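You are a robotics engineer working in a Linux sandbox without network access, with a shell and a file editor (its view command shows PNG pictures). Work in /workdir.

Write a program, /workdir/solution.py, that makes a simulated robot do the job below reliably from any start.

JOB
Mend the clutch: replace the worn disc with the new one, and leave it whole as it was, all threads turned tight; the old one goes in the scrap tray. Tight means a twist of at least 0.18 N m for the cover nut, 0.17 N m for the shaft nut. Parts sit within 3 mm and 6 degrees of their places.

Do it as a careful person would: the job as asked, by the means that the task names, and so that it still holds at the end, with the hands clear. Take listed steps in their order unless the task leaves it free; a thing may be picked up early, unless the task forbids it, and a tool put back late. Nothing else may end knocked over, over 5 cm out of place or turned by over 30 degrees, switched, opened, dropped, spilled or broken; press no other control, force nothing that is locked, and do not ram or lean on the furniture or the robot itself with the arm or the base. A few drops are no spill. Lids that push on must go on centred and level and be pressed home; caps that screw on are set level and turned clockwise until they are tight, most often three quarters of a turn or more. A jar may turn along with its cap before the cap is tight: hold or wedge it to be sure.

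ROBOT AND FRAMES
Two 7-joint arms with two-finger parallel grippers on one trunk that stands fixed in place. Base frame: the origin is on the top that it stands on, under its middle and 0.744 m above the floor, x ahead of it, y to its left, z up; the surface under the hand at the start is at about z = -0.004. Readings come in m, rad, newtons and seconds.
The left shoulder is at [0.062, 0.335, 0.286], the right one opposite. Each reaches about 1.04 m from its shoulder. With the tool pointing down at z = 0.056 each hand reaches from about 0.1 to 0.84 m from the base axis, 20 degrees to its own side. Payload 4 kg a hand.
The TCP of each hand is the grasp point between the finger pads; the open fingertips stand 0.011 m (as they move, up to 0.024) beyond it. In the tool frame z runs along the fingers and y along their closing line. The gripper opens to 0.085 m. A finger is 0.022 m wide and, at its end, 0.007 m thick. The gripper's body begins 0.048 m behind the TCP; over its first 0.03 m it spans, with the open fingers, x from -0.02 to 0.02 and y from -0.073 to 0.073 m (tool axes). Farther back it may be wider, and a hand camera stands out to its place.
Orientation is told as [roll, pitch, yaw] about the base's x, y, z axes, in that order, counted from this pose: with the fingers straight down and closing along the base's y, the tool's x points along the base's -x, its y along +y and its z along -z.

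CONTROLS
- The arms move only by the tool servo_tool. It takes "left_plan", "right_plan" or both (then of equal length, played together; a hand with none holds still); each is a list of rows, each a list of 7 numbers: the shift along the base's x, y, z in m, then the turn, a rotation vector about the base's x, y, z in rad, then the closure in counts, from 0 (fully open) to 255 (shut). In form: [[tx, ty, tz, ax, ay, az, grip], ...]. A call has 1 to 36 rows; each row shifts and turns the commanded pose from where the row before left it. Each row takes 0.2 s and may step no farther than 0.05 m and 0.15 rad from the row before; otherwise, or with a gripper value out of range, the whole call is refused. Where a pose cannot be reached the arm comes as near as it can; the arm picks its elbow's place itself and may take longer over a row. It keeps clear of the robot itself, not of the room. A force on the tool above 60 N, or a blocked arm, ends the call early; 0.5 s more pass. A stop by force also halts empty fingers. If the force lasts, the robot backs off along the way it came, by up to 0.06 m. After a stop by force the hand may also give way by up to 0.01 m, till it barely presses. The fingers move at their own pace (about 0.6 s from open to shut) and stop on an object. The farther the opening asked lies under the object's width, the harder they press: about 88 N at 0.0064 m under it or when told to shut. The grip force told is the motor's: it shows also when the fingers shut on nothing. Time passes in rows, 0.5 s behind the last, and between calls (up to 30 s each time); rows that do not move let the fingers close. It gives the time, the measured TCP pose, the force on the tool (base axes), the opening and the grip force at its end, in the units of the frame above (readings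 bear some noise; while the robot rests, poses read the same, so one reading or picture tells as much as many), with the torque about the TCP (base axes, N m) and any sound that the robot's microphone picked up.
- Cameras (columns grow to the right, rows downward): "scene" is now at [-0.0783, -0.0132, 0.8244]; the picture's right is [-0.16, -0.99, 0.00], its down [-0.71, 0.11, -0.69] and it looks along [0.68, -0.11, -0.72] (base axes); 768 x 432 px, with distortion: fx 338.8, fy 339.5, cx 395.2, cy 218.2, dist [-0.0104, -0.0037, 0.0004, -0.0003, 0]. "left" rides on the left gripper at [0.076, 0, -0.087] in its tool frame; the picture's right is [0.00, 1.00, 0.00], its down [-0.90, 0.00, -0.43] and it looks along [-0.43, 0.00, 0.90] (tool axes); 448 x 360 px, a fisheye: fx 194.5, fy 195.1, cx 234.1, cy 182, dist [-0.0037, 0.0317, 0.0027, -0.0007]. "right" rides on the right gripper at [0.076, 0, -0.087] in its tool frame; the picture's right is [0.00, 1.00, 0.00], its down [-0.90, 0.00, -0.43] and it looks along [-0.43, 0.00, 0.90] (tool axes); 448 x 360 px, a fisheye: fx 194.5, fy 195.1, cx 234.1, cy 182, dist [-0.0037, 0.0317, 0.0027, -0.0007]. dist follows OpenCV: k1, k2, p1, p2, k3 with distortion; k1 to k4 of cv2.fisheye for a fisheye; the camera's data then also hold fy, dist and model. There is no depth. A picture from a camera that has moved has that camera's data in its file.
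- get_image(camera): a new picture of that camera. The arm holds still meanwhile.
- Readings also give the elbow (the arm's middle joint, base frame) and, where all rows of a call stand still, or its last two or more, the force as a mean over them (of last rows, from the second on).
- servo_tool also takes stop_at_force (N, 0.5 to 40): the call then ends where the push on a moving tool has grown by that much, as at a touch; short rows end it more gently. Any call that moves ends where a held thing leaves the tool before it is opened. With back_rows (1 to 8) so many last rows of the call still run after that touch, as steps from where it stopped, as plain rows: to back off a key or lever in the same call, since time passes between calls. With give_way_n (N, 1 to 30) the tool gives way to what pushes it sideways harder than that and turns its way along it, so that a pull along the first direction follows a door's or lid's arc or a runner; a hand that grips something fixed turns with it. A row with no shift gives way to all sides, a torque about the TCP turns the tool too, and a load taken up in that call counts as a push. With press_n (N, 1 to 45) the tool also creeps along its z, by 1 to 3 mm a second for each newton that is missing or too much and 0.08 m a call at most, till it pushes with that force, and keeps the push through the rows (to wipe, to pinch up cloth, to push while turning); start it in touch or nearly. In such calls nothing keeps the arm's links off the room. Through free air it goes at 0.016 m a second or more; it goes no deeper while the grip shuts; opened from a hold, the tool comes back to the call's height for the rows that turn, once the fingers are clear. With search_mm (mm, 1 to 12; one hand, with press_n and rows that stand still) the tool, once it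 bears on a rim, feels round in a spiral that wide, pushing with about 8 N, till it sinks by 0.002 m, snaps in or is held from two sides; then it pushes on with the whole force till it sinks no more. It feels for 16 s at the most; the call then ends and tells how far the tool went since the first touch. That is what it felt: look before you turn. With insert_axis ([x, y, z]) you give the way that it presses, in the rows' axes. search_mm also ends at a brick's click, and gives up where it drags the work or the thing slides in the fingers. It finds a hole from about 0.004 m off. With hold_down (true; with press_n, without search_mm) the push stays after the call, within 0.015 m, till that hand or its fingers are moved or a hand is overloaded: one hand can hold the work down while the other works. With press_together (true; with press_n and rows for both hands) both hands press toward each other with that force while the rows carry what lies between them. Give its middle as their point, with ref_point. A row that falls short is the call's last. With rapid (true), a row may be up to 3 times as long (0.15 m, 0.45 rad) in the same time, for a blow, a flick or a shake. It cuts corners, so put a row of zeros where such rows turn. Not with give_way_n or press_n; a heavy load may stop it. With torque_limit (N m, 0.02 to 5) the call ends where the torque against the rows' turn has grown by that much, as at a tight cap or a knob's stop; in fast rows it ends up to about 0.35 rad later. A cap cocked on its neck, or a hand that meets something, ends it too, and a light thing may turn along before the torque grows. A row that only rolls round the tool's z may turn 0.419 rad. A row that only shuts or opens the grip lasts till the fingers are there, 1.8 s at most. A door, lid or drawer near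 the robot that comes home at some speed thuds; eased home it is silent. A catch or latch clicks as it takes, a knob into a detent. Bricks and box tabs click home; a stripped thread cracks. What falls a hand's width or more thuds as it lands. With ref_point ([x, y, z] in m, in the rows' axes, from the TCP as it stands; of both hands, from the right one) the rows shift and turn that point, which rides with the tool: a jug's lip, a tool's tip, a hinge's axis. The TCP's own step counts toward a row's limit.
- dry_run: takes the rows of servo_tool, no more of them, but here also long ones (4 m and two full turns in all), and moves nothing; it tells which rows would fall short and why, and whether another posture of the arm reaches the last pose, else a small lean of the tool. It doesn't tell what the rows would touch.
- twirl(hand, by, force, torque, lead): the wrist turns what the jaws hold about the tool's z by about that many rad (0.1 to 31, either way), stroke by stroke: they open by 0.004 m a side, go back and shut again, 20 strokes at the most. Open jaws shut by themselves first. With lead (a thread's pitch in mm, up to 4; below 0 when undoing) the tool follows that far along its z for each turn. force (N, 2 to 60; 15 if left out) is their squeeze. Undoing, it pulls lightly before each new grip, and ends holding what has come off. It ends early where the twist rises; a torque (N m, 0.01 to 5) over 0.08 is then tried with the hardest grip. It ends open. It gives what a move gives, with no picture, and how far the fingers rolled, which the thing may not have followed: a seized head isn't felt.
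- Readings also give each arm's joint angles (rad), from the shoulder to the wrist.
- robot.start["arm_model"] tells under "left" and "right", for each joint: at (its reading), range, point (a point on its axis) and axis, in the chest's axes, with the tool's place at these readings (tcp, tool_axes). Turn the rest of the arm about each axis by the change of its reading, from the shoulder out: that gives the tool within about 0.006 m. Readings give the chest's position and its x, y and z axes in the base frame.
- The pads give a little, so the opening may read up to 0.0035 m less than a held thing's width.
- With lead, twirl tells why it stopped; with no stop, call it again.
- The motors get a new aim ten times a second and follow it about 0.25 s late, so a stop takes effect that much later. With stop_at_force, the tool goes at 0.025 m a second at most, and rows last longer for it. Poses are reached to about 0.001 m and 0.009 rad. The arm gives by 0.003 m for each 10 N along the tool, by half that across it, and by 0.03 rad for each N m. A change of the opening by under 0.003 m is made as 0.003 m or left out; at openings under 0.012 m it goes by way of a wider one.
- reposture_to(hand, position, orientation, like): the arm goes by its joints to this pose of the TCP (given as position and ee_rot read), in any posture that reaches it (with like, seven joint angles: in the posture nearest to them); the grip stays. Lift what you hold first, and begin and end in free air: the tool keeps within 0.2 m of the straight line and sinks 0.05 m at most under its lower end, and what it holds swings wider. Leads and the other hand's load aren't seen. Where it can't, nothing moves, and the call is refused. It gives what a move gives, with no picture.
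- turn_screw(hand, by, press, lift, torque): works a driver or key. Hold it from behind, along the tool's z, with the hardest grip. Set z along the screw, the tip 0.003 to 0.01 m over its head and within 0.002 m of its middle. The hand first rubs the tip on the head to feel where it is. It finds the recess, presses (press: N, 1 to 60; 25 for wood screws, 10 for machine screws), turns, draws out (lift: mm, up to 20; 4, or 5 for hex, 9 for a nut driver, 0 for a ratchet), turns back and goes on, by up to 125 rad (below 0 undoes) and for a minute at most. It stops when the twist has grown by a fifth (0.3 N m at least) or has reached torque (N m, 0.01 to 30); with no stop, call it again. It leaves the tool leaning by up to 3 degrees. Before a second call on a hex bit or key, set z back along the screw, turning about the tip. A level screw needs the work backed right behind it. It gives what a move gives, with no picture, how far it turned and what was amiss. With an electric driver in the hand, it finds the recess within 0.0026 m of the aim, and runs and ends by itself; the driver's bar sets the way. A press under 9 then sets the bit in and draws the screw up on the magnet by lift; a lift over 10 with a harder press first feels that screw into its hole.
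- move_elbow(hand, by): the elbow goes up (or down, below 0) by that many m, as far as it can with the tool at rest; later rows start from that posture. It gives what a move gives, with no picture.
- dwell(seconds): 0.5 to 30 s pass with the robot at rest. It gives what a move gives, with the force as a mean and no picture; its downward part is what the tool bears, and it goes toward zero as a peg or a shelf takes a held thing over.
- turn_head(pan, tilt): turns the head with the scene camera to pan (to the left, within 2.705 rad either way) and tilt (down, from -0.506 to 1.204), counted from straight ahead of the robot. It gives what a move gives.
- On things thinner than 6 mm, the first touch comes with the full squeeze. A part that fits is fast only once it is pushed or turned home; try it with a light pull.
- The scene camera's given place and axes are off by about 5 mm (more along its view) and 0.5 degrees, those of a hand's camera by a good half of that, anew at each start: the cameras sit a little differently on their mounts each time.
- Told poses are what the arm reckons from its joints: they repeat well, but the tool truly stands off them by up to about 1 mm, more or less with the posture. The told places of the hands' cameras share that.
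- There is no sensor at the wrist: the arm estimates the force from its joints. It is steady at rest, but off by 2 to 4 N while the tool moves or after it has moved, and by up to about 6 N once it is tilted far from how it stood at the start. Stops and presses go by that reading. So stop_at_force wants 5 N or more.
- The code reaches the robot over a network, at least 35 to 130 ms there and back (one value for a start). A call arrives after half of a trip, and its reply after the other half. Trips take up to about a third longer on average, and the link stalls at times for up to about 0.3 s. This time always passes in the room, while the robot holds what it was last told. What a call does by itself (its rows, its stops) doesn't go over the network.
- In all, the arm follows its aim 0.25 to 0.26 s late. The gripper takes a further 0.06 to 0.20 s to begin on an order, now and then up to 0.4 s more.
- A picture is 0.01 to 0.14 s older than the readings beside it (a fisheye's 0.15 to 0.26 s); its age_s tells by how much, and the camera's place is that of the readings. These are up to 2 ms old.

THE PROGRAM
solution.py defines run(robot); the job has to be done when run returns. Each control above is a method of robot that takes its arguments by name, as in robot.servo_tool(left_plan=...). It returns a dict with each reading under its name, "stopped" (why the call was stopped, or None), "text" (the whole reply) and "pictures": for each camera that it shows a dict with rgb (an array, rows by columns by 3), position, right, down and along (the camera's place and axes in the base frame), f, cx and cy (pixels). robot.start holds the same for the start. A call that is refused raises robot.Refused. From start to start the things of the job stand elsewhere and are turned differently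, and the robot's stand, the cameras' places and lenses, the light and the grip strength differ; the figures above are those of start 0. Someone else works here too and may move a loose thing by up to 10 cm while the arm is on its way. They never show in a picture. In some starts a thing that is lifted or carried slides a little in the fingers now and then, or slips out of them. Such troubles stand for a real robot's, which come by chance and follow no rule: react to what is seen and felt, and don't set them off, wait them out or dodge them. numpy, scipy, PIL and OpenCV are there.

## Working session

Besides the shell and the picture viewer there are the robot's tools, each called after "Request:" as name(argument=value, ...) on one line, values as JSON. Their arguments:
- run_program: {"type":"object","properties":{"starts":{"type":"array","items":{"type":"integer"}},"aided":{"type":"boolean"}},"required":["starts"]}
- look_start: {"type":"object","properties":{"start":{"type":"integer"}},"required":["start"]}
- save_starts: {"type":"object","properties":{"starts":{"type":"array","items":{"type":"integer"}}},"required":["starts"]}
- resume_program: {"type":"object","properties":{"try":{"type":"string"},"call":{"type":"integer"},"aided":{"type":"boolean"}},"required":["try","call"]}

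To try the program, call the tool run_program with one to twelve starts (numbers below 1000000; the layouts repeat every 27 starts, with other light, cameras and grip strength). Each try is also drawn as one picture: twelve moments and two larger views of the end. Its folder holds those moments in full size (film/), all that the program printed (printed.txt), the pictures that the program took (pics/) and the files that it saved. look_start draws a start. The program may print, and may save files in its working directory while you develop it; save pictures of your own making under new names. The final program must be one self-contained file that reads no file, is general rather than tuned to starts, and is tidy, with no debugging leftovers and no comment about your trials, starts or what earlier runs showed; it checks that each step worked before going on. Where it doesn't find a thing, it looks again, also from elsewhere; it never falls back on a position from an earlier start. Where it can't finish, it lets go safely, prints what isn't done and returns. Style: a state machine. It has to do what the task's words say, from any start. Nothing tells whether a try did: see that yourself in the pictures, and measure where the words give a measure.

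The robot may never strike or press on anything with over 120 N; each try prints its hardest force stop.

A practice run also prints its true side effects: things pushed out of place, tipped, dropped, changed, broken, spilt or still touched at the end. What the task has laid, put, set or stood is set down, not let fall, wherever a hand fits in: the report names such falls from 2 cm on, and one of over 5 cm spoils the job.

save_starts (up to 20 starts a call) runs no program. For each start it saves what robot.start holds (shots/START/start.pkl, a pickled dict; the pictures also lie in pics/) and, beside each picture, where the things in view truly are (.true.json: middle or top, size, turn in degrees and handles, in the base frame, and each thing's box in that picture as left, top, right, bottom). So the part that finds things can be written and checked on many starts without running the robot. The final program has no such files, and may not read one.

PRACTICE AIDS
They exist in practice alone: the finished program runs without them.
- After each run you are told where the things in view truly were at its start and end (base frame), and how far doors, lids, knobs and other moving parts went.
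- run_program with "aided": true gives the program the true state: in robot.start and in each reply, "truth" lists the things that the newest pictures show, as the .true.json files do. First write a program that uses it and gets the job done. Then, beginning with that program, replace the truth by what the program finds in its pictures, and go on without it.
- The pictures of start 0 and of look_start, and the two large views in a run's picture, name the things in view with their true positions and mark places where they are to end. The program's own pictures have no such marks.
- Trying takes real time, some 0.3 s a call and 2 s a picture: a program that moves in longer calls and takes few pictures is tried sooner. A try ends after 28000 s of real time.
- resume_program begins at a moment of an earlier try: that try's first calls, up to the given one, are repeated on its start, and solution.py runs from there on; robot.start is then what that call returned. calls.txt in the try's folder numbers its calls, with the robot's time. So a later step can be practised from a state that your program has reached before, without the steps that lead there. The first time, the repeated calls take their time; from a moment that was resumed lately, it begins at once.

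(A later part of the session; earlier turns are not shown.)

```bash
cd /workdir && cat src/a_head.py src/b_vision.py
```

```text
"""Mend the clutch: swap its worn disc for the new one and put it together again.

A state machine (class Job) surveys the bench, measures the clutch by sight and touch, takes it
apart, lays the worn disc in the scrap tray, fits the new one, builds the clutch up again and
turns its three nuts tight. Units are m, rad and N; places are in the robot's base frame.
"""
from dataclasses import dataclass, replace
from functools import partial

import cv2
import numpy as np
from scipy import ndimage
from scipy.optimize import least_squares
from scipy.spatial.transform import Rotation

UP = np.array([0.0, 0.0, 1.0])

# The robot.
SHOULDERS = {"left": np.array([0.062, 0.335, 0.286]), "right": np.array([0.062, -0.335, 0.286])}
UPPER_ARM, FOREARM, WRIST_TO_TCP = 0.4208, 0.3143, 0.3095
REACH = (0.255, 0.726)          # from the shoulder to the wrist
WRIST_BEND = 1.98               # greatest angle between forearm and tool
ROLL = 2.9                      # greatest roll of the tool, either way
FULL_OPEN, FINGER_WIDTH = 0.085, 0.022
LIGHT, FIRM, HARD = 0.005, 0.008, 0.012         # how far under a part's width the fingers are told to shut
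POSTS = [(0.0, 0.0, 0.055, 1.0), (0.06, 0.33, 0.06, 0.35), (0.06, -0.33, 0.06, 0.35)]

# The clutch at its nominal size, heights above the bench; its true size is measured.
STUD_RADIUS, SHAFT_TOP, PULLEY_TOP, NUT_TOP, COVER_NUT_TOP = 0.080, 0.141, 0.128, 0.144, 0.0755
FOOTPRINT = np.array([(0.082, 0.072), (0.104, 0.01)])       # half sides of its plate and of its lugs
LEAN = 0.47                     # tilt of the tool that lets the shaft pass beside the palm
THREAD = 8 * 2 * np.pi          # no nut needs more turning than this
TIGHT, WELL_TIGHT = 0.18, 0.35  # the twist that the job asks, and the one aimed at, as the reading is coarse

# The bench.
CLUTTER_TOP = 0.28              # the bench is mapped up to this height
SAFE_HEIGHT = 0.42              # of a hand that passes over everything
GOOD_CLEARANCE = 0.03


class Trouble(Exception):
    """A step did not work."""


def unit(angle):
    """Level unit vectors at the given angles."""
    angle = np.asarray(angle, float)
    return np.stack([np.cos(angle), np.sin(angle), np.zeros_like(angle)], -1)


def apart(a, b):
    """Level distance between points."""
    return np.linalg.norm(np.asarray(a)[..., :2] - np.asarray(b)[..., :2], axis=-1)


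def box_gap(points, middle, yaw, half_sides):
    """Level distance from the edge of a rectangle, negative inside."""
    outside = abs((points - middle) @ Rotation.from_rotvec(yaw * UP).as_matrix())[..., :2] - half_sides
    return np.linalg.norm(np.maximum(outside, 0), axis=-1) + np.minimum(outside.max(-1), 0)


def level_grid(centre, half_x, half_y, step):
    """Points on a level rectangle around centre."""
    x, y = (np.arange(-round(h / step), round(h / step) + 1) * step for h in (half_x, half_y))
    return np.stack(np.meshgrid(x, y, [0.0], indexing="ij"), -1)[:, :, 0] + centre


def finger_tip(opening):
    """How far the finger tips stand beyond the TCP."""
    return np.sqrt(0.0575 ** 2 - (0.037 - (FULL_OPEN - opening) / 2) ** 2) - 0.033


# ---------------------------------------------------------------------------------- pictures

BENCH_GRID = level_grid([0.5, 0.0, 0.0], 0.5, 0.8, 0.01)


class View:
    """One picture with its camera, and its colours told relative to the bench's green."""

    def __init__(self, picture):
        self.lens = picture
        self.mount(np.eye(3), np.zeros(6))
        rgb = picture["rgb"].astype(np.float32)
        self.sharp = np.log(cv2.GaussianBlur(rgb, (0, 0), 0.6) + 12)
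        red, green, blue = np.moveaxis(np.log(cv2.GaussianBlur(rgb, (0, 0), 1.2) + 2), -1, 0)
        self.tone = np.dstack([red - green, blue - green, (red + green + blue) / 3])
        self.seen = np.ones(rgb.shape[:2], np.uint8)
        self.masks = {}

    def mount(self, tool, error):
        """Places the camera where it is told to be, but for a shift and a turn in the tool's axes."""
        told = np.array([self.lens["right"], self.lens["down"], self.lens["along"]], float)
        self.tool = tool
        self.origin = self.lens["position"] + tool @ error[:3]
        self.axes = told @ Rotation.from_rotvec(tool @ error[3:]).as_matrix().T

    def project(self, points):
        x, y, z = np.moveaxis((points - self.origin) @ self.axes.T, -1, 0)
        lens, k = self.lens, self.lens["dist"]
        if lens["model"] == "fisheye":
            r = np.maximum(np.hypot(x, y), 1e-9)
            angle = np.minimum(np.arctan2(r, z), 1.6)
            gain = angle * np.polyval([*k[::-1], 1], angle ** 2) / r
        else:
            z = np.maximum(z, 0.5 * np.hypot(x, y) + 1e-9)
            gain = np.polyval([k[4], k[1], k[0], 1], (x * x + y * y) / (z * z)) / z
        return np.stack([lens["cx"] + lens["f"] * x * gain, lens["cy"] + lens["fy"] * y * gain], -1)

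    def sample(self, image, points):
        """The image's values where the points appear; zero outside of it."""
        pixels = self.project(points).astype(np.float32).reshape(-1, points.shape[-2], 2)
        values = cv2.remap(image, pixels, None, cv2.INTER_LINEAR)
        return values.reshape(points.shape[:-1] + image.shape[2:])

    def hide_fingers(self, tcp, opening):
        """Leaves out what the camera's own gripper covers."""
        for side in (-1, 1):
            outline = [(opening / 2, finger_tip(opening)), (opening / 2 + 0.011, finger_tip(opening)),
                       (opening / 2 + 0.022, -0.015), (0.07, -0.055), (0.0, -0.055)]
            corners = [(x, side * y, z) for x in (-0.014, 0.016) for y, z in outline]
            pixels = self.project(tcp + np.array(corners) @ self.tool.T).astype(np.int32)
            cv2.fillConvexPoly(self.seen, cv2.convexHull(pixels), 0)

    def name_colours(self, green):
        """Sorts the pixels by colour, given the tone that the bench has in this camera."""
        a, b, light = np.moveaxis(self.tone - green, -1, 0)
        lit = (self.tone[..., 2] > 2.6) & (self.seen > 0)
        bench = (a + b < 0.08) & (a + b > -0.3) & (abs(a - b) < 0.14) & (light > -1.5) & (light < 1.0)
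        strength, hue = np.hypot(a - 0.09, b - 0.1), np.degrees(np.arctan2(b - 0.1, a - 0.09))
        amber = (strength > 0.2) & (hue > -105) & (hue < -32) & ~bench
        masks = {"bench": bench,
                 "surely bench": bench & (cv2.GaussianBlur((a + b - 0.035) * bench, (0, 0), 3) < 0),
                 "red": (strength > 0.3) & (hue > -32) & (hue < 35),
                 "amber": amber,
                 "yellow": amber & (hue < -55) & (light > -0.55),
                 "blue": (strength > 0.22) & (hue > 70) & (hue < 170),
                 "grey": (strength < 0.35) & ~bench,
                 "black": (strength < 0.35) & ~bench & (light < -0.3)}
        self.masks = {name: (mask & lit).astype(np.float32) for name, mask in masks.items()}

    def bare_bench(self, tape):
        """The pixels that show the bench or the tape on it."""
        taped = np.zeros_like(self.seen)
        for point, pixel in zip(tape, self.project(tape).round().astype(int).tolist()):
            cv2.circle(taped, pixel, int(0.012 * self.lens["f"] / np.linalg.norm(point - self.origin)) + 4, 1, -1)
        taped &= cv2.dilate(self.masks["amber"], np.ones((5, 5))) > 0
        return taped | (self.masks["surely bench"] > 0)

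    def edge_strength(self, centres, circles):
        """How well circles (radius, height) around each centre lie on edges of the picture."""
        outward = unit(np.linspace(0, 2 * np.pi, 36, endpoint=False))
        pixel = np.linalg.norm(centres.reshape(-1, 3)[0] - self.origin) / self.lens["f"]
        total = 0.0
        for radius, height in circles:
            inner, outer = (self.sample(self.sharp, centres[..., None, :] + height * UP + r * outward)
                            for r in (radius - 0.8 * pixel, radius + 0.8 * pixel))
            step = np.linalg.norm(outer - inner, axis=-1)
            total = total + (step / (step + 0.5)).mean(-1)
        return total / len(circles)

    def fit_circles(self, guess, circles, reach):
        """The centre within reach of guess, and as high, where the circles fit best."""
        for half, step in ((reach, 0.0008), (0.001, 0.0001)):
            centres = level_grid(guess, half, half, step).reshape(-1, 3)
            guess = centres[self.edge_strength(centres, circles).argmax()]
        return guess


def bench_tone(views):
    """The tone of the bench in one camera: the greenest of the colours that cover much of it."""
    tones = np.concatenate([view.sample(view.tone, BENCH_GRID).reshape(-1, 3) for view in views])
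    tones = tones[tones[:, 2] > 3.4]
    counts, edges, _ = np.histogram2d(*tones[:, :2].T, bins=60, range=[(-0.6, 0.3)] * 2)
    counts = ndimage.gaussian_filter(counts, 1)
    peaks = np.argwhere((counts == ndimage.maximum_filter(counts, 5)) & (counts > 0.2 * counts.max()))
    tone = edges[peaks[peaks.sum(1).argmin()]] + (edges[1] - edges[0]) / 2
    for _ in range(3):
        green = np.median(tones[apart(tones, tone) < 0.04], axis=0)
        tone = green[:2]
    return green


def ring_scores(views, rings, grid):
    """How well a pattern shows at each point of a level grid, in the two best views.

    The pattern is a list of rings (colour, weight, inner radius, outer radius, height).
    """
    step = apart(grid[0, 0], grid[0, 1])
    scores = np.zeros((len(views),) + grid.shape[:2], np.float32)
    for colour, weight, inner, outer, height in rings:
        radii = apart(level_grid(np.zeros(3), outer, outer, step), np.zeros(3))
        kernel = ((radii >= inner) & (radii <= outer)).astype(np.float32)
        for score, view in zip(scores, views):
            shown = view.sample(view.masks[colour], grid + height * UP)
            score += weight * cv2.filter2D(shown, -1, kernel / kernel.sum(), borderType=cv2.BORDER_CONSTANT)
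    return np.sort(scores, axis=0)[-2:].mean(0)


def match_rings(views, rings, grid, handicap=0.0):
    """Where on the grid a pattern shows best: (place, score)."""
    scores = ring_scores(views, rings, grid) - handicap
    return grid.reshape(-1, 3)[scores.argmax()], float(scores.max())


CLUTCH_RINGS = [("red", 0.7, 0.003, 0.012, 0.136), ("red", -1.0, 0.022, 0.04, 0.136),
                ("grey", 0.3, 0.03, 0.055, 0.06), ("amber", -0.5, 0.0, 0.045, 0.1),
                ("bench", -0.5, 0.0, 0.05, 0.06), ("bench", 0.3, 0.11, 0.14, 0.0)]
SHAFT_NUT_FACE, COVER_NUT_FACE = [(0.0153, 0.0), (0.0042, 0.0)], [(0.0124, 0.0), (0.003, 0.0)]
TRAY_RINGS = [("red", 1.0, 0.0, 0.066, 0.01), ("red", -1.0, 0.105, 0.125, 0.01)]


@dataclass
class Tray:
    """The scrap tray: a red square."""

    middle: np.ndarray
    side: float = 0.15
    yaw: float = 0.0

    def gap(self, points):
        return box_gap(points, self.middle, self.yaw, self.side / 2)


def tray_likeness(views, grid):
    return ring_scores(views, TRAY_RINGS, grid)


def fit_tray(view, guess, sides):
    """The tray near guess, if it shows. What is hidden counts neither way."""
    evidence, step = view.masks["red"] - view.masks["bench"], 0.002
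    square = level_grid(np.zeros(3), 0.21, 0.21, step)
    area, tray = 0.0, Tray(guess)
    for yaw in np.radians(np.arange(0, 90, 5)):
        grid = square @ Rotation.from_rotvec(yaw * UP).as_matrix().T + guess
        shown = view.sample(evidence, grid + 0.014 * UP)
        for side in sides:
            cells = int(side / step) | 1
            sums = cv2.boxFilter(shown, -1, (cells, cells), normalize=False, borderType=cv2.BORDER_CONSTANT)
            if sums.max() > area:
                area, tray = sums.max(), Tray(grid.reshape(-1, 3)[sums.argmax()], side, yaw)
    return tray if area * step ** 2 > 0.12 * tray.side ** 2 else None


def lies_in_tray(view, disc):
    """Whether there is red and no bench all around a disc."""
    around = disc.place + 0.01 * UP + (disc.radius + 0.009) * unit(np.radians(np.arange(0, 360, 5)))
    return view.sample(view.masks["red"], around).mean() > 0.4 and view.sample(view.masks["bench"], around).mean() < 0.1


def shows_sleeve(view, place, nut):
    """Whether the brass sleeve of the cover nut at place points up."""
    middle = level_grid(place + 0.8 * nut.height * UP, 0.006, 0.006, 0.001)
    return view.sample(view.masks["amber"], middle).mean() > 0.25


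def find_studs(views, axis):
    """The two cover nuts' tops, as first guesses, from views of the clutch around the shaft nut's top."""
    spokes = np.arange(0.88, 1.08, 0.01)[:, None, None] * unit(np.radians(np.arange(0, 180, 1.0)))
    sizes = np.linalg.norm(spokes, axis=-1, keepdims=True)
    pairs = axis + sizes * (COVER_NUT_TOP - NUT_TOP) * UP + STUD_RADIUS * np.stack([spokes, -spokes])
    score = sum(view.edge_strength(pairs, COVER_NUT_FACE) for view in views).sum(0)
    return pairs.reshape(2, -1, 3)[:, score.argmax()]


def adjust(views, points, faces, reach):
    """Fits points (tops of round faces) and the camera's error to views from one hand's camera.

    Returns the points, the error, and by how many pixels the middling sighting is still off.
    """
    pixels = np.array([[view.project(view.fit_circles(point, face, reach)) for point, face in zip(points, faces)]
                       for view in views])

    def misfit(unknowns):
        for view in views:
            view.mount(view.tool, unknowns[:6])
        off = np.array([view.project(unknowns[6:].reshape(-1, 3)) for view in views]) - pixels
        return np.concatenate([off.ravel() / 0.4, unknowns[:3] / 0.004, unknowns[3:6] / 0.007])

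    fit = least_squares(misfit, np.concatenate([np.zeros(6), np.ravel(points)]), loss="soft_l1", x_scale=0.001)
    return fit.x[6:].reshape(-1, 3), fit.x[:6], 0.4 * np.median(abs(misfit(fit.x)[:-6]))


def find_ears(view, place, cover):
    """The level direction in which the ears of the cover at place point."""
    angles = np.radians(np.arange(0, 180, 1.0))
    radii = np.linspace(cover.skirt + 0.005, cover.ears - 0.003, 6)
    points = place + SKIRT * UP + np.concatenate([radii, -radii])[:, None] * unit(angles)[:, None]
    return angles[ndimage.gaussian_filter1d(view.sample(view.masks["grey"], points).mean(1), 4, mode="wrap").argmax()]


def find_ear_holes(view, place, angle, size):
    """The direction of the line through the holes in the cover's ears, which is near angle."""
    a, b = (view.fit_circles(place + SKIRT * UP + way * STUD_RADIUS * size * unit(angle), [(0.0038 * size, 0.0)], 0.006)
            for way in (-1, 1))
    return angle + np.arcsin(np.cross(unit(angle), b - a)[2] / apart(a, b))
```

```bash
cd /workdir && cat src/c_room.py src/d_arm.py src/e_parts.py
```

```text
# ---------------------------------------------------------------------------------- the bench

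class Room:
    """What stands on the bench: all space through which no camera has seen the bench's green."""

    CELL = 0.01

    def __init__(self, views, known):
        """Known are the things (place, radius) that are kept track of by themselves."""
        self.floor = level_grid([0.5, 0.0, 0.0], 0.65, 0.95, self.CELL)
        heights = np.arange(0.0, CLUTTER_TOP + 0.001, self.CELL)
        solid = np.ones((len(heights),) + self.floor.shape[:2], bool)
        tape = self.find_tape(views)
        for view in views:
            margin = cv2.distanceTransform(view.bare_bench(tape), cv2.DIST_L2, 3)
            for layer, height in zip(solid, heights):
                points = self.floor + height * UP
                distance = np.linalg.norm(points - view.origin, axis=-1)
                layer &= (view.sample(margin, points) - 1) * distance / view.lens["f"] < 0.002 + 0.006 * distance

        green = ndimage.binary_opening(~solid[0], iterations=2)
        bench = np.zeros(green.shape, np.uint8)
        cv2.fillConvexPoly(bench, cv2.convexHull(cv2.findNonZero(green.astype(np.uint8))), 1)
        bench = ndimage.binary_erosion(bench, iterations=2)
        clutter = np.all([apart(self.floor, place) > radius for place, radius in known], axis=0)
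        footed = ndimage.binary_dilation(solid[:5].all(0) & bench & clutter, iterations=2)
        self.top = (solid * heights[:, None, None]).max(0) * (footed & clutter)
        layers = np.arange(0.0, CLUTTER_TOP + 0.15, self.CELL)[:, None, None]
        self.distance = ndimage.distance_transform_edt((layers > self.top) | (self.top == 0)) * self.CELL
        self.bare = ndimage.distance_transform_edt(~(solid[0] & clutter) & bench) * self.CELL

    def find_tape(self, views):
        """The points of the lines that are taped on the bench: amber, long, and green on both sides."""
        amber, green = (sum(view.sample(view.masks[colour], self.floor) for view in views)
                        for colour in ("amber", "surely bench"))
        narrow = ndimage.binary_closing(green > 0.5, np.ones((5, 5))) & (amber > 1.2 + 1.5 * green)
        strips, _ = ndimage.label(narrow, np.ones((3, 3)))
        long = [max(side.stop - side.start for side in box) > 24 for box in ndimage.find_objects(strips)]
        return self.floor[np.array([False, *long])[strips]]

    def cells(self, points):
        return np.moveaxis((points - self.floor[0, 0]) / self.CELL, -1, 0)

    def gap(self, points):
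        """The distance from each point to the nearest thing in the map."""
        x, y, z = self.cells(points)
        return ndimage.map_coordinates(self.distance, [z, x, y], order=1, mode="nearest")

    def clearance(self, arm, poses, columns, load=None):
        """The least gap between the arm at each pose and the map or the columns (x, y, radius, top).

        It is -1 where a pose is out of reach. The load is given by its radius and its depth under the TCP.
        """
        centres, radii, reached = arm.balls(poses)
        if load:
            rim = np.vstack([share * load[0] * unit(np.arange(10) * np.pi / 5) for share in (0.4, 1)])
            centres = np.concatenate([centres, poses[..., None, :3] + rim - load[1] * UP], -2)
            radii = np.concatenate([radii, np.zeros(len(rim))])
        gap = self.gap(centres)
        for x, y, radius, top in columns:
            beside, above = apart(centres, (x, y)) - radius, centres[..., 2] - top
            gap = np.minimum(gap, np.where(np.minimum(beside, above) > 0, np.hypot(beside, above),
                                           np.maximum(beside, above)))
        return np.where(reached, (gap - radii).min(-1), -1.0)

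    def free_radius(self, points):
        """How far the bench is bare around each point."""
        return ndimage.map_coordinates(self.bare, self.cells(points[None])[:2], order=1)[0]


# ---------------------------------------------------------------------------------- the arms
# A pose is [x, y, z, heading, tilt, roll] of the TCP: the fingers lean by tilt toward heading,
# and with no roll the hand's camera is on that side. More roll is counter-clockwise from above.

DOWN = np.diag([-1.0, 1.0, -1.0])
HAND_BALLS = np.array([(0, 0, -0.31, 0.048), (0, 0, -0.26, 0.042), (0, 0, -0.21, 0.04),
                       (0, 0, -0.16, 0.042), (0, 0, -0.11, 0.04), (0.076, 0, -0.087, 0.026),
                       (0, 0.045, -0.06, 0.028), (0, -0.045, -0.06, 0.028),
                       (0, 0.025, 0.0, 0.022), (0, -0.025, 0.0, 0.022)])


def tool_axes(poses):
    angles = np.stack([np.pi + poses[..., 5], -poses[..., 4], poses[..., 3]], -1)
    turns = Rotation.from_euler("zyz", angles.reshape(-1, 3)).as_matrix()
    return (turns @ DOWN).reshape(poses.shape[:-1] + (3, 3))


def finger_line(poses):
    return unit(poses[..., 3]) * np.sin(poses[..., 4:5]) - UP * np.cos(poses[..., 4:5])


def changed(pose, rise=0.0, roll=0.0):
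    return pose + np.array([0, 0, rise, 0, 0, roll])


def rolled(pose, roll):
    return changed(pose, roll=roll - pose[5])


class Slipped(Trouble):
    """What the hand held has left it."""


class Missing(Trouble):
    """A part is not where it was thought to be."""


class Arm:
    """One arm: its geometry, and its moves with checks on how they went."""

    def __init__(self, robot, side):
        self.robot, self.side, self.shoulder = robot, side, SHOULDERS[side]
        self.reply = robot.start
        self.aim, self.aim_axes = self.tcp, self.axes       # what the robot was last told
        self.pose = self.facing(self.tcp)
        self.opening = FULL_OPEN
        self.load = None                                    # width of what the fingers hold
        self.camera_error = np.zeros(6)                     # shift and turn, in the tool's axes

    def reading(self, name):
        return np.array(self.reply[f"{self.side}_{name}"], float)

    @property
    def tcp(self):
        return self.reading("position")

    @property
    def axes(self):
        return Rotation.from_euler("xyz", self.reading("ee_rot")).as_matrix() @ DOWN

    def azimuth(self, points):
        line = np.asarray(points)[..., :3] - self.shoulder
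        return np.arctan2(line[..., 1], line[..., 0])

    def facing(self, tcp, tilt=0.0):
        return np.array([*tcp, self.azimuth(tcp), tilt, 0.0])

    def viewpoint(self, place):
        """A pose above all clutter from which the hand's camera sees a place."""
        distance = max(apart(place, self.shoulder) - 0.08, 0.3)
        tcp = self.shoulder * [1, 1, 0] + distance * unit(self.azimuth(place)) + 0.36 * UP
        return self.drawn_in(self.facing(tcp, np.clip(distance - 0.15, 0.0, 0.6)))

    # Geometry, with the elbow up.

    def balls(self, poses):
        """Balls that enclose arm and hand (centres, radii), and whether each pose can be reached."""
        axes = tool_axes(poses)
        wrist = poses[..., :3] - WRIST_TO_TCP * axes[..., 2]
        span = np.linalg.norm(wrist - self.shoulder, axis=-1, keepdims=True)
        along = (wrist - self.shoulder) / span
        across = UP - along * along[..., 2:]
        across /= np.linalg.norm(across, axis=-1, keepdims=True)
        foot = (UPPER_ARM ** 2 - FOREARM ** 2 + span ** 2) / (2 * span)
        elbow = self.shoulder + foot * along + np.sqrt(np.maximum(UPPER_ARM ** 2 - foot ** 2, 0)) * across
        straight = ((wrist - elbow) * axes[..., 2]).sum(-1) > FOREARM * np.cos(WRIST_BEND)
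        ahead = abs(self.azimuth(wrist)) < 1.9
        reached = (span[..., 0] > REACH[0]) & (span[..., 0] < REACH[1] + 1e-4) & straight & ahead
        links = [self.shoulder + t * (elbow - self.shoulder) for t in (0.55, 0.7, 0.85, 1.0)]
        links += [elbow + t * (wrist - elbow) for t in np.arange(1, 8) / 8]
        hand = poses[..., None, :3] + HAND_BALLS[:, :3] @ np.swapaxes(axes, -1, -2)
        radii = np.concatenate([[0.048] * 4, np.linspace(0.047, 0.04, 7), HAND_BALLS[:, 3]])
        return np.concatenate([np.stack(links, -2), hand], -2), radii, reached

    def to_polar(self, pose):
        """The pose with x and y replaced by the wrist's distance and azimuth from the shoulder."""
        wrist = pose[..., :3] - WRIST_TO_TCP * finger_line(pose)
        return np.concatenate([np.stack([apart(wrist, self.shoulder), self.azimuth(wrist)], -1), pose[..., 2:]], -1)

    def from_polar(self, polar):
        """The reverse of to_polar, with the hand drawn in where it would be out of reach."""
        hand = WRIST_TO_TCP * finger_line(polar)
        rise = polar[..., 2] - hand[..., 2] - self.shoulder[2]
        outward, down = (hand * unit(polar[..., 1])).sum(-1), -hand[..., 2]
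        bend = np.arccos(np.maximum(np.cos(WRIST_BEND - 0.02) * WRIST_TO_TCP / np.hypot(outward, down), -1))
        slope = np.minimum(bend + np.arctan2(outward, down), np.pi) - np.pi / 2     # the forearm's steepest
        bent = FOREARM * np.cos(slope) + np.sqrt(np.maximum(UPPER_ARM ** 2 - (rise - FOREARM * np.sin(slope)) ** 2, 0))
        stretched = np.sqrt(np.maximum(REACH[1] ** 2 - rise ** 2, 0))
        radius = np.min([polar[..., 0], stretched, np.where(rise > REACH[1] * np.sin(slope), bent, np.inf)], axis=0)
        tcp = self.shoulder + radius[..., None] * unit(polar[..., 1]) + hand
        return np.concatenate([tcp[..., :2], polar[..., 2:]], -1)

    def drawn_in(self, pose):
        return self.from_polar(self.to_polar(pose))

    def legs(self, goal, height):
        """The way to goal by rising to height, swinging across and sinking: up to three runs of poses."""
        start, end = self.to_polar(self.pose), self.to_polar(goal)
        corners = [start, changed(start, height - start[2]), changed(end, height - end[2]), end]
        legs = []
        for a, b in zip(corners, corners[1:]):
            for count in range(2, 200):
                leg = self.from_polar(np.linspace(a, b, count + 1))
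                shift, turn = self.steps(leg[:, :3], tool_axes(leg))
                if (np.linalg.norm(shift, axis=1).max() < 0.04 and np.linalg.norm(turn, axis=1).max() < 0.13
                        and abs(a - b)[3:].max() < 0.2 * count):
                    break
            if abs(a - b).max() > 1e-4:
                legs.append(leg[1:])
        return legs

    @staticmethod
    def steps(places, axes):
        turns = axes[1:] @ np.swapaxes(axes[:-1], 1, 2)
        return np.diff(places, axis=0), Rotation.from_matrix(turns).as_rotvec()

    # Moves.

    def send(self, shifts, turns, way=None, **options):
        """Plays rows, which lead through the poses of way. Returns whether they were cut short."""
        closure = float(np.clip(255 * (1 - self.opening / FULL_OPEN), 0, 255))
        for first in range(0, len(shifts), 36):
            rows = np.hstack([shifts, turns])[first:first + 36]
            plan = [[*map(float, row), closure] for row in rows]
            self.reply = self.robot.servo_tool(**{f"{self.side}_plan": plan}, **options)
            self.aim = self.aim + rows[:, :3].sum(0)
            for row in rows:
                self.aim_axes = Rotation.from_rotvec(row[3:]).as_matrix() @ self.aim_axes
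            short = bool(self.reply["stopped"]) or np.linalg.norm(self.aim - self.tcp) > 0.008
            short = short or ("leant on" in self.reply["text"] and rows[:, 2].sum() < 0)
            if self.load and not self.holds(self.load):
                self.load = None
                self.take_stock(way)
                raise Slipped("it slipped out of the fingers")
            if short and "stop_at_force" in options:
                self.aim[2] = self.pose[2] = self.tcp[2]
            elif short or "press_n" in options:
                self.take_stock(way)
            if short:
                return True
        return False

    def take_stock(self, way=None):
        """After a stop the robot's aim is where the tool has got to, on its way."""
        self.aim, self.aim_axes = self.tcp, self.axes
        if way is not None:
            misfit = np.linalg.norm(way[:, :3] - self.tcp, axis=1) + abs(tool_axes(way) - self.axes).max((1, 2))
            self.pose = way[misfit.argmin()]
        turn = tool_axes(self.pose).T @ self.axes
        self.pose = changed(np.append(self.tcp, self.pose[3:]), roll=np.arctan2(-turn[1, 0], turn[0, 0]))

    def follow(self, poses):
        """Goes through poses in free air. The robot's aim drifts, so our note of it is drawn toward the tool."""
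        steps = self.steps(np.vstack([self.aim, poses[:, :3]]), np.vstack([[self.aim_axes], tool_axes(poses)]))
        if self.send(*steps, np.vstack([self.pose, poses])):
            raise Trouble(f"the {self.side} arm could not go on")
        self.pose = poses[-1].copy()
        shift, turn = self.steps(np.array([self.aim, self.tcp]), np.array([self.aim_axes, self.axes]))
        self.aim = self.aim + shift[0] * [0.25, 0.25, 0.5]
        self.aim_axes = Rotation.from_rotvec(0.25 * turn[0]).as_matrix() @ self.aim_axes

    def line(self, pose, step=0.035):
        count = max(np.linalg.norm(pose[:3] - self.pose[:3]) / step, abs(pose - self.pose)[3:].sum() / 0.12)
        self.follow(np.linspace(self.pose, pose, int(count) + 2)[1:])

    def nudge(self, rise):
        """Pulls or pushes lightly, as the arm gives."""
        self.pose = changed(self.pose, rise)
        self.send([rise * UP], np.zeros((1, 3)))

    def creep(self, height, force=7.0):
        """Goes gently straight up or down to height. Returns whether it met something."""
        rise = height - self.pose[2]
        count = min(int(abs(rise) / 0.005) + 1, 36)
        self.pose = changed(self.pose, rise)
        return self.send(np.tile(UP * rise / count, (count, 1)), np.zeros((count, 3)), stop_at_force=force)

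    def feel_for_hole(self):
        self.wait(rows=2, press_n=8, search_mm=4, insert_axis=[0, 0, -1])

    def roll(self, angle, rise=0.0, step=0.2):
        """Rolls an upright hand about its own axis, slowly enough for the wrist to do it alone."""
        count = int(abs(angle) / step) + 1
        axis = np.tile(-self.aim_axes[:, 2] / count, (count, 1))
        self.pose = changed(self.pose, rise, angle)
        if self.send(axis * rise, axis * angle):
            raise Trouble(f"the {self.side} hand could not turn")

    def wait(self, rows=1, **options):
        return self.send(np.zeros((rows, 3)), np.zeros((rows, 3)), **options)

    def open(self, opening):
        self.load, self.opening = None, min(opening, FULL_OPEN)
        self.wait()

    def grip(self, width, squeeze):
        """Shuts on a thing of that width. The more squeeze, the harder."""
        self.opening = width - squeeze
        for _ in range(2):
            self.wait()
            if self.holds(width):
                return
        raise Missing("the fingers did not find it")

    def close_on(self, least):
        """Shuts on a thing that is at least so wide, and returns its width."""
        self.opening = least - LIGHT
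        self.wait(rows=4)
        if self.reading("finger_force") < 5:
            raise Missing("the fingers did not find it")
        return float(self.reading("opening"))

    def holds(self, width):
        return self.reading("finger_force") > 5 and -0.0042 < self.reading("opening") - width < 0.004

    def raise_elbow(self):
        """Puts the elbow back on top if it has drifted aside."""
        if np.linalg.norm(self.balls(self.pose)[0][3] - self.reading("elbow")) > 0.045:
            self.reply = self.robot.move_elbow(hand=self.side, by=0.2)

    @property
    def twisted(self):
        """Whether the upper arm has turned round, which leaves the shoulder little play."""
        return abs(self.reading("joint angles")[2]) > 1.3

    def rise(self):
        """Straight up above all clutter, from wherever the arm starts."""
        rise = max(SAFE_HEIGHT - self.tcp[2], 0.0)
        count = int(rise / 0.04) + 2
        self.send(np.tile(UP * rise / count, (count, 1)), np.zeros((count, 3)))

    def unfold(self, pose):
        """Goes through free air into the elbow-up posture at pose."""
        x, y, z = pose[:3] - WRIST_TO_TCP * finger_line(pose) - self.shoulder
        span = np.linalg.norm([x, y, z])
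        elbow = np.arccos((span ** 2 - UPPER_ARM ** 2 - FOREARM ** 2) / (2 * UPPER_ARM * FOREARM))
        lift = np.arccos(z / span) - np.arctan2(FOREARM * np.sin(elbow), UPPER_ARM + FOREARM * np.cos(elbow))
        swing = np.arctan2(y, x) * (1 if self.side == "right" else -1)
        joints = [swing, lift, 0, elbow, 0, np.pi - pose[4] - lift - elbow, 0]
        self.reply = self.robot.reposture_to(
            hand=self.side, position=pose[:3].tolist(), like=[float(q) for q in joints],
            orientation=Rotation.from_matrix(tool_axes(pose) @ DOWN).as_euler("xyz").tolist())
        self.take_stock(pose[None])

    def look(self):
        """A picture from the hand's camera, placed with what is known of the camera's error."""
        self.wait()
        view = View(self.robot.get_image(camera=self.side)["pictures"][self.side])
        view.mount(self.axes, self.camera_error)
        view.hide_fingers(self.tcp, self.reading("opening"))
        return view


# ---------------------------------------------------------------------------------- the parts

@dataclass(eq=False)
class Part:
    """A round part. Heights count from its foot, and a place is the middle of its foot."""

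    name: str
    colour: str
    seat: float                 # height of its foot above the bench when it is fitted
    height: float
    width: float                # of its top, where the fingers take it
    bore: float                 # radius
    floor: float                # the fingers stay above this height
    skirt: float = 0.0          # radius of its lower part, if that is not as wide as its top
    ears: float = 0.0           # how far ears stand out from its axis
    slack: float = 0.006        # it is in place when it has sunk to within this of its seat
    tilt: float = 0.0           # of the tool, to take it off or to fit it
    pitch: float = 0.0
    state: str = "fitted"       # or askew (on the clutch, but not right), started, held, loose, lost, found, scrapped
    tipped: bool = False        # whether it lies on its side
    home: np.ndarray = None
    place: np.ndarray = None
    spot: np.ndarray = None     # room on the bench that is kept for it

    def scaled(self, size):
        lengths = ("seat", "height", "width", "bore", "floor", "skirt", "ears", "slack")
        return replace(self, **{name: size * getattr(self, name) for name in lengths})

    @property
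    def radius(self):
        return max(self.width / 2, self.skirt)

    @property
    def extent(self):
        return max(self.radius, self.ears)

    @property
    def small(self):
        return bool(self.radius < 0.02)

    @property
    def flared(self):
        return bool(self.skirt > self.width / 2)

    @property
    def on_its_head(self):
        return self.flared and self.pitch > 0

    def note_turned_over(self):
        self.width, self.skirt = 2 * self.skirt, self.width / 2

    @property
    def circles(self):
        """The round edges that show from above, as (radius, height)."""
        return [(self.width / 2, self.height), (self.bore, self.height)] + [(self.skirt, SKIRT)] * self.flared

    @property
    def face(self):
        """A ring that it covers, seen from any side: inner radius, outer radius and height."""
        if self.tipped:
            return 0.0, 0.3 * self.height, self.radius
        inner, height = (self.skirt / 2, SKIRT) if self.flared else (self.bore - 0.001, 0.7 * self.height)
        return inner, 0.9 * self.radius, height

    @property
    def rings(self):
        """The pattern that it makes on the bench, on the bench's tape or in the tray."""
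        face, around = self.face, (self.radius + 0.007, self.radius + 0.016, self.face[2])
        rings = [(self.colour, 0.5, *face)]
        for ground in {"bench", "red"} - {self.colour}:
            rings += [(ground, -1.0, *face), (ground, 0.7, *around)]
        return rings + [("yellow", -0.6, 0.0, 0.5 * self.bore, self.height)] * (self.colour == "amber")

    @property
    def attitudes(self):
        """The part as it may lie: on a face or, if it is small, on its side."""
        return [replace(self, tipped=False)] + [replace(self, tipped=True)] * self.small

    def grasp(self, places, headings, tilt):
        """The poses in which the fingers hold it at places."""
        poses = np.zeros(np.shape(headings) + (6,))
        poses[..., 3], poses[..., 4] = headings, tilt
        beyond = np.sign(tilt) * max(0.003, 0.0064 * abs(tilt))
        floor = self.radius - 0.01 if self.tipped else self.floor
        tips = places + UP * (floor + FINGER_WIDTH / 2 * abs(np.sin(tilt))) + beyond * unit(headings)
        poses[..., :3] = tips - finger_tip(self.width) * finger_line(poses)
        return poses


SKIRT = 0.006                   # thickness of the discs' flanges and of the cover's edge
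COVER_NUT = Part("cover nut", "black", 0.0545, 0.021, 0.026, 0.003, 0.0115, skirt=0.0074, slack=0.0085, pitch=0.001)
NEW_DISC = Part("new disc", "amber", 0.036, 0.022, 0.032, 0.008, 0.008, skirt=0.047, tilt=LEAN, state="loose")
STACK = [Part("shaft nut", "red", 0.128, 0.016, 0.032, 0.0043, 0.004, slack=0.0108, pitch=0.00125),
         Part("pulley", "black", 0.110, 0.018, 0.058, 0.008, 0.004, tilt=0.3),
         Part("spacer", "amber", 0.098, 0.012, 0.028, 0.008, 0.002, tilt=0.3),
         COVER_NUT, COVER_NUT,
         Part("cover", "grey", 0.048, 0.050, 0.0436, 0.008, 0.040, skirt=0.062, ears=0.091, slack=0.003),
         Part("spring", "blue", 0.058, 0.018, 0.026, 0.0102, 0.002, tilt=LEAN),
         replace(NEW_DISC, name="worn disc", colour="grey", state="fitted")]
```

```bash
cd /workdir && sed -n 1,400p src/f_job.py
```

```text
# ---------------------------------------------------------------------------------- the job

TOUR = [(0.42, 0.42), (0.70, 0.45), (0.72, 0.12), (0.48, 0.10), (0.27, 0.13)]      # of the left hand
SECOND_TOUR = [(0.22, 0.62), (0.55, 0.68), (0.85, 0.30), (0.85, 0.0), (0.60, 0.25), (0.30, 0.33)]
SEARCH = [(0, -0.07), (0, 0.07), (-0.12, 0), (0.12, 0), (0, -0.25), (0, 0.25), (-0.3, 0.15), (-0.3, -0.15)]
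MEETING = np.array([0.45, 0.0, 0.46])           # where one hand gives a part to the other
SWINGS = np.radians([0, 15, -15, 30, -30, 50, -50, 75, -75, 100, -100, 125, -125])
TILTS = [-0.5, -0.35, 0.0, 0.2, 0.3, 0.38, LEAN, 0.54, 0.61, 0.68, 0.75, 0.85]
TIPPING = 1.2                   # a part on its side falls on its face when it is tilted this far
HOVER = 0.055
RELAY, TOO_COSTLY = 0.012, 0.4  # planning costs; a pose that only just keeps clear costs GOOD_CLEARANCE


class Job:
    """The state machine: each state is a method that returns the next one."""

    def __init__(self, robot):
        self.robot = robot
        self.room = None
        self.arms = [Arm(robot, side) for side in SHOULDERS]
        self.grasps = [(arm, tilt) for arm in self.arms for tilt in TILTS]
        self.green = {}                     # the bench's tone in each camera
        self.views = []
        self.worker = self.arm = None       # the arm that works at the clutch; the one now in use
        self.axis, self.size = None, 1.0    # the clutch's place on the bench, and its size
        self.tray = None
        self.new_disc = NEW_DISC.scaled(0.96)
        self.parts, self.agenda = [], []    # the agenda lists (part, the state it is to get into)
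        self.part = self.grasp = None       # the part at hand; (arm, tilt) with which it is held
        self.offset = self.marked = None    # where its foot is, and appeared at first, in the tool's axes
        self.forget_failures()

    def forget_failures(self):
        self.failures = 0                   # with the part at hand, as are the following
        self.blocked = []                   # poses in which a step failed
        self.mistaken = []                  # places where it turned out not to be
        self.early = []                     # by how much it touched down too high
        self.retakes = 0

    def run(self):
        state = self.survey
        while state:
            try:
                state = state()
            except (Trouble, self.robot.Refused) as trouble:
                state = self.after(state, trouble)

    def after(self, state, trouble):
        """The state that follows a step that did not work."""
        part = self.part
        print(f"{state.__name__}{' ' + part.name if part else ''}: {trouble}")
        self.failures += 1
        if isinstance(trouble, Slipped) and apart(self.arm.tcp, part.home) < 0.025:
            part.state, part.place = "askew", part.home + 5 * part.pitch * UP
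        elif isinstance(trouble, Slipped):
            part.state, part.place = "lost", self.on_bench(self.arm.tcp)
        elif isinstance(trouble, Missing) and part.state not in ("fitted", "held"):
            part.state, part.place = "lost", self.on_bench(part.place)
            self.mistaken.append(part.place)
        elif part:
            self.blocked.append(self.arm.pose.copy())
        if state == self.give_up:
            return None
        return self.recover if self.failures <= 8 else self.give_up

    # ---- States: looking at the work.

    def survey(self):
        """Looks over the bench, maps it, and finds the clutch, the new disc and the tray."""
        for arm in self.arms:
            arm.open(FULL_OPEN)
            arm.rise()
            arm.unfold(self.rest_pose(arm))
        views = {"scene": []}
        for tilt in (0.75, 1.15):
            self.robot.turn_head(pan=0.0, tilt=tilt)
            views["scene"].append(View(self.robot.get_image(camera="scene")["pictures"]["scene"]))
        for tour in (TOUR, SECOND_TOUR):
            for arm in self.arms:
                views.setdefault(arm.side, []).extend(self.tour(arm, tour))
            for camera, taken in views.items():
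                self.green[camera] = bench_tone(taken)
                for view in taken:
                    view.name_colours(self.green[camera])
            self.views = sum(views.values(), [])
            found = [match_rings(self.views, rings, level_grid([0.5, 0, 0], 0.6, 0.85, 0.005))
                     for rings in (CLUTCH_RINGS, self.new_disc.rings, TRAY_RINGS)]
            if min(score for _, score in found) > 0.75:
                break
        else:
            raise Trouble("the clutch, the new disc and the tray are not all to be seen")
        self.axis, self.new_disc.place, tray = (place for place, _ in found)
        self.room = Room(self.views, [(self.axis, 0.11), (self.new_disc.place, 0.065), (tray, 0.11)])
        above = min(self.views, key=lambda view: apart(view.origin, tray) + (view.lens["model"] != "fisheye"))
        self.tray = fit_tray(above, tray, np.arange(0.116, 0.17, 0.004)) or Tray(tray)
        self.worker = min(self.arms, key=lambda arm: apart(arm.shoulder, self.axis))
        return self.measure

    def measure(self):
        """Finds the three nuts from close by, the camera's error with them, and the heights by touch."""
        arm = self.use(self.worker)
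        arm.open(FULL_OPEN)
        above = arm.facing(self.axis + 0.205 * UP)
        aside = np.append(0.07 * unit(above[3] + np.pi / 2), np.zeros(3))
        leaning = self.best_pose(STACK[-1], (arm, LEAN), self.axis + 0.17 * UP)[0]
        views = []
        for pose in (leaning, above + aside, above - aside, changed(above, roll=2.1), changed(above, roll=-2.1)):
            self.travel(arm, arm.drawn_in(pose))
            views.append(self.look(arm))
        guess = match_rings(views[:1], CLUTCH_RINGS[:2], level_grid(self.axis, 0.06, 0.06, 0.001))[0] + 0.136 * UP
        tops = adjust(views, [guess], [SHAFT_NUT_FACE], 0.014)[0]
        tops = [tops[0], *find_studs(views, tops[0])]
        for reach in (0.005, 0.002):
            tops, error, misfit = adjust(views, tops, [SHAFT_NUT_FACE] + [COVER_NUT_FACE] * 2, reach)
        self.size = apart(tops[1], tops[2]) / (2 * STUD_RADIUS)
        if misfit > 0.5 or abs(self.size - 1) > 0.15 or apart(tops[1:].mean(0), tops[0]) > 0.003:
            raise Trouble("what is seen there does not fit the clutch")
        arm.camera_error = error
        self.axis = tops[0] - NUT_TOP * self.size * UP
        self.lay_out(tops[1:])
        other = self.other(arm)
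        if self.work_cost(other) < self.work_cost(arm) - 0.5:
            self.worker = other
            return self.measure

        nut = self.parts[0]
        arm.open(nut.width + 0.012)
        self.travel(arm, self.over_clutch(nut.grasp(nut.home, above[3], 0.0), nut))
        bench = self.feel_height(nut.home[2]) - PULLEY_TOP * self.size
        if abs(bench - self.axis[2]) > 0.007:
            raise Trouble("the pulley is not felt where it is seen")
        self.axis[2] = self.tray.middle[2] = self.new_disc.place[2] = bench
        self.lay_out(tops[1:])
        for part in sorted(self.parts[:-2], key=lambda part: (part.tilt, -part.extent)):
            part.spot = self.parking_spot(part, (arm, part.tilt))
        worn, *rest = self.parts[-2::-1]
        at_once = self.route(worn, self.only((arm, LEAN)), "scrapped")[0] < GOOD_CLEARANCE
        self.agenda = [(part, "loose") for part in rest[::-1]] + [(worn, "scrapped" if at_once else "loose")]
        self.agenda += [(part, "fitted") for part in [self.new_disc] + rest] + [(worn, "scrapped")]
        return self.choose

    def lay_out(self, studs):
        """Makes the list of parts, at the measured size and places."""
        self.new_disc = replace(NEW_DISC.scaled(self.size), place=self.new_disc.place)
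        self.parts = [part.scaled(self.size) for part in STACK] + [self.new_disc]
        for part in self.parts:
            part.home = self.axis + part.seat * UP
        for nut, stud in zip(self.cover_nuts, studs):
            nut.home[:2] = stud[:2]
        for part in self.parts[:-1]:
            part.place = part.home.copy()

    def work_cost(self, arm):
        return sum(self.best_pose(part, (arm, part.tilt), part.home)[1] for part in self.parts)

    # ---- States: the work itself.

    def choose(self):
        """Takes the next thing on the agenda."""
        while self.agenda[0][0].state == self.agenda[0][1]:
            if len(self.agenda) == 1:
                return self.finish
            self.agenda.pop(0)
            self.forget_failures()
        self.part = self.agenda[0][0]
        return {"fitted": self.take_off, "askew": self.take_off, "loose": self.pick_up, "found": self.pick_up,
                "held": self.deliver, "lost": self.search, "started": self.tighten}[self.part.state]

    def take_off(self):
        """Takes a part off the clutch and lifts it clear."""
        part, arm = self.part, self.use(self.worker)
        was_askew = part.state == "askew"
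        pose = self.reach_in(part, self.pose_at_clutch(part, part.place))
        if part.pitch:
            pose = self.centre_on(part, pose)
            if not was_askew:
                self.note_axis(part)
            self.unscrew(part, pose)
        else:
            arm.grip(part.width, FIRM)
        self.take_hold(part, arm, part.tilt)
        if arm.creep(self.clear_height(part, arm.pose), force=25):
            raise Trouble("it sticks")
        return self.retake if was_askew and self.agenda[0][1] == "fitted" else self.choose

    def pick_up(self):
        """Looks at a loose part, takes it and lifts it."""
        part = self.part
        arm, tilt = grasp = self.grasp_for(part)
        self.use(arm).open(FULL_OPEN)
        self.travel(arm, arm.drawn_in(changed(self.best_pose(part, grasp, part.place)[0], HOVER)))
        view = self.look(arm)
        self.inspect(part, view)
        pose = self.best_pose(part, grasp, part.place, as_now=True)[0]
        if part.ears:
            pose[5] = self.roll_along(find_ears(view, part.place, part), pose)
        arm.open(part.width + (0.009 if self.blocked and not part.tipped else 0.016))
        arm.line(changed(pose, (part.width if part.tipped else part.height - part.floor) + 0.012))
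        pose = self.lower_to(pose)
        self.grasp = grasp
        if part.tipped:
            return self.stand_up
        if tilt == 0 and self.room_around(part, part.place) > part.radius + 0.022:
            self.centre_on(part, pose)
        else:
            arm.grip(part.width, FIRM)
        self.take_hold(part, arm, tilt)
        arm.line(changed(arm.pose, 0.02), step=0.015)
        return self.turn_over if part.on_its_head else self.deliver

    def stand_up(self):
        """Takes a part that lies on its side by its rim, to set it down with the hand tilted another way."""
        part, (arm, tilt) = self.part, self.grasp
        width = arm.close_on(part.height)
        if width < part.width - 0.004 and tilt == 0:
            arm.open(part.width + 0.016)
            arm.roll(-np.pi / 2)
            width = arm.close_on(part.height)
        arm.load, part.state = width, "held"
        self.offset = arm.axes.T @ (part.place + part.radius * UP - arm.tcp)
        self.grasp = (arm, 0.0 if tilt else TIPPING)
        arm.line(changed(arm.pose, 0.02), step=0.015)
        return self.retake

    def turn_over(self):
        """Hands a nut that is held by its sleeve to the other arm, which takes its head and stands it up."""
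        nut, (giver, tilt) = self.part, self.grasp
        taker, way = self.other(giver), -np.sign(giver.shoulder[1]) * np.pi / 2
        across = np.append(unit(way), np.zeros(3))
        self.travel(giver, giver.facing(MEETING - 0.2 * across[:3], tilt))
        self.fly(giver, np.array([*MEETING, way - np.sign(way) * tilt, np.pi / 2, -way]))
        depth = nut.height - nut.floor - 0.001 - finger_tip(2 * nut.skirt)
        pose = np.array([*(giver.tcp + giver.axes @ self.offset), -way, np.pi / 2, 0.0]) - depth * across
        taker.open(2 * nut.skirt + 0.016)
        self.fly(taker, pose + 0.12 * across)
        taker.line(pose, step=0.01)
        try:
            taker.grip(2 * nut.skirt, FIRM)
            giver.open(nut.width + 0.014)
            nut.note_turned_over()
            self.grasp, self.offset, taker.load = (taker, 0.0), nut.grasp(np.zeros(3), 0.0, 0.0)[:3], nut.width
        finally:
            self.arm = self.grasp[0]
            idle = self.other(self.arm)
            idle.open(0.045)
            idle.line(idle.pose + (0.12 if idle is taker else -0.12) * across, step=0.02)
            self.rest(idle)
        return self.retake

    def deliver(self):
        """Decides where the held part goes: to its goal, or first onto the bench."""
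        part, wanted = self.agenda[0]
        if wanted != "loose":
            part.spot = self.route(part, self.only(self.grasp), wanted)[2]
        elif part.spot is None or self.failures:
            part.spot = self.parking_spot(part, self.grasp)
        return self.park if part.spot is not None else self.scrap if wanted == "scrapped" else self.fit

    def park(self):
        """Stands the held part on its spot on the bench."""
        part = self.part
        pose = self.best_pose(part, self.grasp, part.spot)[0]
        self.travel(self.arm, self.arm.drawn_in(changed(pose, HOVER)))
        self.set_down(pose, 0.012 if part.tipped else 0.006)
        part.tipped &= self.grasp[1] != TIPPING
        return self.choose

    def scrap(self):
        """Lays the worn disc in the middle of the tray, and sees that it is there."""
        part, arm = self.part, self.arm
        expected = self.tray
        self.travel(arm, arm.drawn_in(changed(self.best_pose(part, self.grasp, expected.middle)[0], HOVER)))
        self.tray = (fit_tray(self.look(arm), expected.middle, [expected.side])
                     or replace(expected, middle=self.look_for(tray_likeness, expected.middle)))
        if apart(self.tray.middle, expected.middle) > 0.015:
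            return self.deliver
        self.set_down(self.best_pose(part, self.grasp, self.tray.middle, as_now=True)[0], 0.012)
        arm.open(FULL_OPEN)
        arm.line(arm.drawn_in(changed(arm.pose, 0.05)))
        if not lies_in_tray(self.look(arm), part):
            raise Trouble("it does not lie in the tray")
        part.state = "scrapped"
        return self.choose

    def fit(self):
        """Lowers the held part onto its shaft or stud."""
        part, arm = self.part, self.arm
        pose = self.pose_at_clutch(part, part.home)
        self.travel(arm, self.over_clutch(pose, part))
        view = self.look(arm)
        if np.linalg.norm(self.seen_in_hand(view) - self.marked) > max(0.0025, 0.4 * part.bore) and self.retakes < 2:
            print(f"the {part.name} has slid in the fingers: taking it anew")
            self.retakes += 1
            return self.retake
        if part.ears:
            turn = self.stud_angle - find_ear_holes(view, arm.tcp + arm.axes @ self.offset, self.stud_angle, self.size)
            pose[5] += turn
        pose[:3] = part.home - tool_axes(pose) @ self.offset
        entry = changed(pose, self.clear_height(part, pose) - pose[2] - 0.006)
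        arm.line(entry)
        self.sink_into_place(part, pose)
        if part.pitch:
            self.find_thread(part, pose)
            part.state, part.place = "started", part.home.copy()
            return self.tighten
        arm.open(part.width + 0.012)
        part.state, part.place = "fitted", part.home.copy()
        self.withdraw()
        return self.choose

    def retake(self):
        """Puts the held part down again, to get a new hold on it."""
        self.part.spot = self.parking_spot(self.part, self.grasp)
        return self.park

    def tighten(self):
        """Runs a nut down, turns it on with ever more squeeze until it is tight, and feels that it is down."""
        nut, arm = self.part, self.use(self.worker)
        pose = self.pose_at_clutch(nut, nut.home + 0.0015 * UP)
        if apart(arm.pose, pose) > 0.005 or arm.pose[2] > pose[2] + 0.015:
            self.reach_in(nut, pose)
        low, high = self.roll_range(pose)
        twists = [0.0]
        while min(twists[-2:]) < 0.25 and (len(twists) - 1) * (high - low) < THREAD:
            twists.append(self.stroke(nut, rolled(pose, high), high - low, LIGHT))
        for squeeze in (LIGHT, FIRM, HARD, HARD, HARD):
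            twist = np.mean([self.stroke(nut, changed(pose, roll=0.4), 0.8, squeeze) for _ in range(5)])
            if twist > (TIGHT if squeeze == HARD else WELL_TIGHT):
                break
        arm.line(changed(pose, nut.height - nut.floor + 0.012))
        arm.open(nut.width / 2)
        proud = self.feel_height(nut.home[2] + nut.height) - nut.home[2] - nut.height
        nut.place = nut.home + max(proud, 0.0) * UP
        self.withdraw()
        if proud > 0.003:
            nut.state = "askew"
            raise Trouble("it does not run down")
        if twist < TIGHT:
            raise Trouble("it does not get tight")
        nut.state = "fitted"
        return self.choose

    def search(self):
        """Looks for a part that has slipped away or is not where it was."""
        part = self.part
        part.state, part.place = "found", self.look_for(partial(self.likeness, part), part.place)
        return self.choose

    def recover(self):
        """Gets the hand out of the way after a step that did not work."""
        if not self.agenda:
            return self.measure if self.worker else self.survey
        if not self.arm.load and self.arm.opening < self.part.width:
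            self.arm.open(max(self.arm.reading("opening"), self.part.width) + 0.012)
        self.withdraw()
        return self.retake if self.arm.load else self.choose

    def finish(self):
        for arm in self.arms:
            self.rest(arm)
        print("The new disc is in, the nuts are tight and the worn disc lies in the scrap tray.")

    def give_up(self):
        """Lets go safely, and tells what is left undone."""
        left = [f"the {part.name} is not {state}" for part, state in dict(self.agenda).items() if part.state != state]
        print("Not done:", "; ".join(left) or ("the arms are not at rest" if self.agenda else "nothing was changed"))
        if self.part:
            if self.arm.load:
                self.arm.creep(self.axis[2])
            self.arm.open(self.arm.reading("opening") + 0.012)
            self.withdraw()
        if self.arm:
            self.rest(self.arm)

    # ---- Steps at the clutch.

    @property
    def cover_nuts(self):
        return [part for part in self.parts if part.name == COVER_NUT.name]

    @property
    def stud_angle(self):
        x, y, _ = self.cover_nuts[1].home - self.cover_nuts[0].home
        return np.arctan2(y, x)

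    @staticmethod
    def roll_along(angle, pose):
        """The roll at which the fingers close along a level direction."""
        return (angle - pose[3] - 0.3) % np.pi - np.pi / 2 + 0.3

    def note_axis(self, nut):
        """Where a nut is felt to sit, there is its stud, or the shaft with all that goes on it."""
        on_shaft = [part for part in self.parts if part not in self.cover_nuts]
        for part in on_shaft if nut in on_shaft else [nut]:
            part.home[:2] = nut.place[:2]
            if part.state == "fitted":
                part.place[:2] = nut.place[:2]

    def pose_at_clutch(self, part, place):
```

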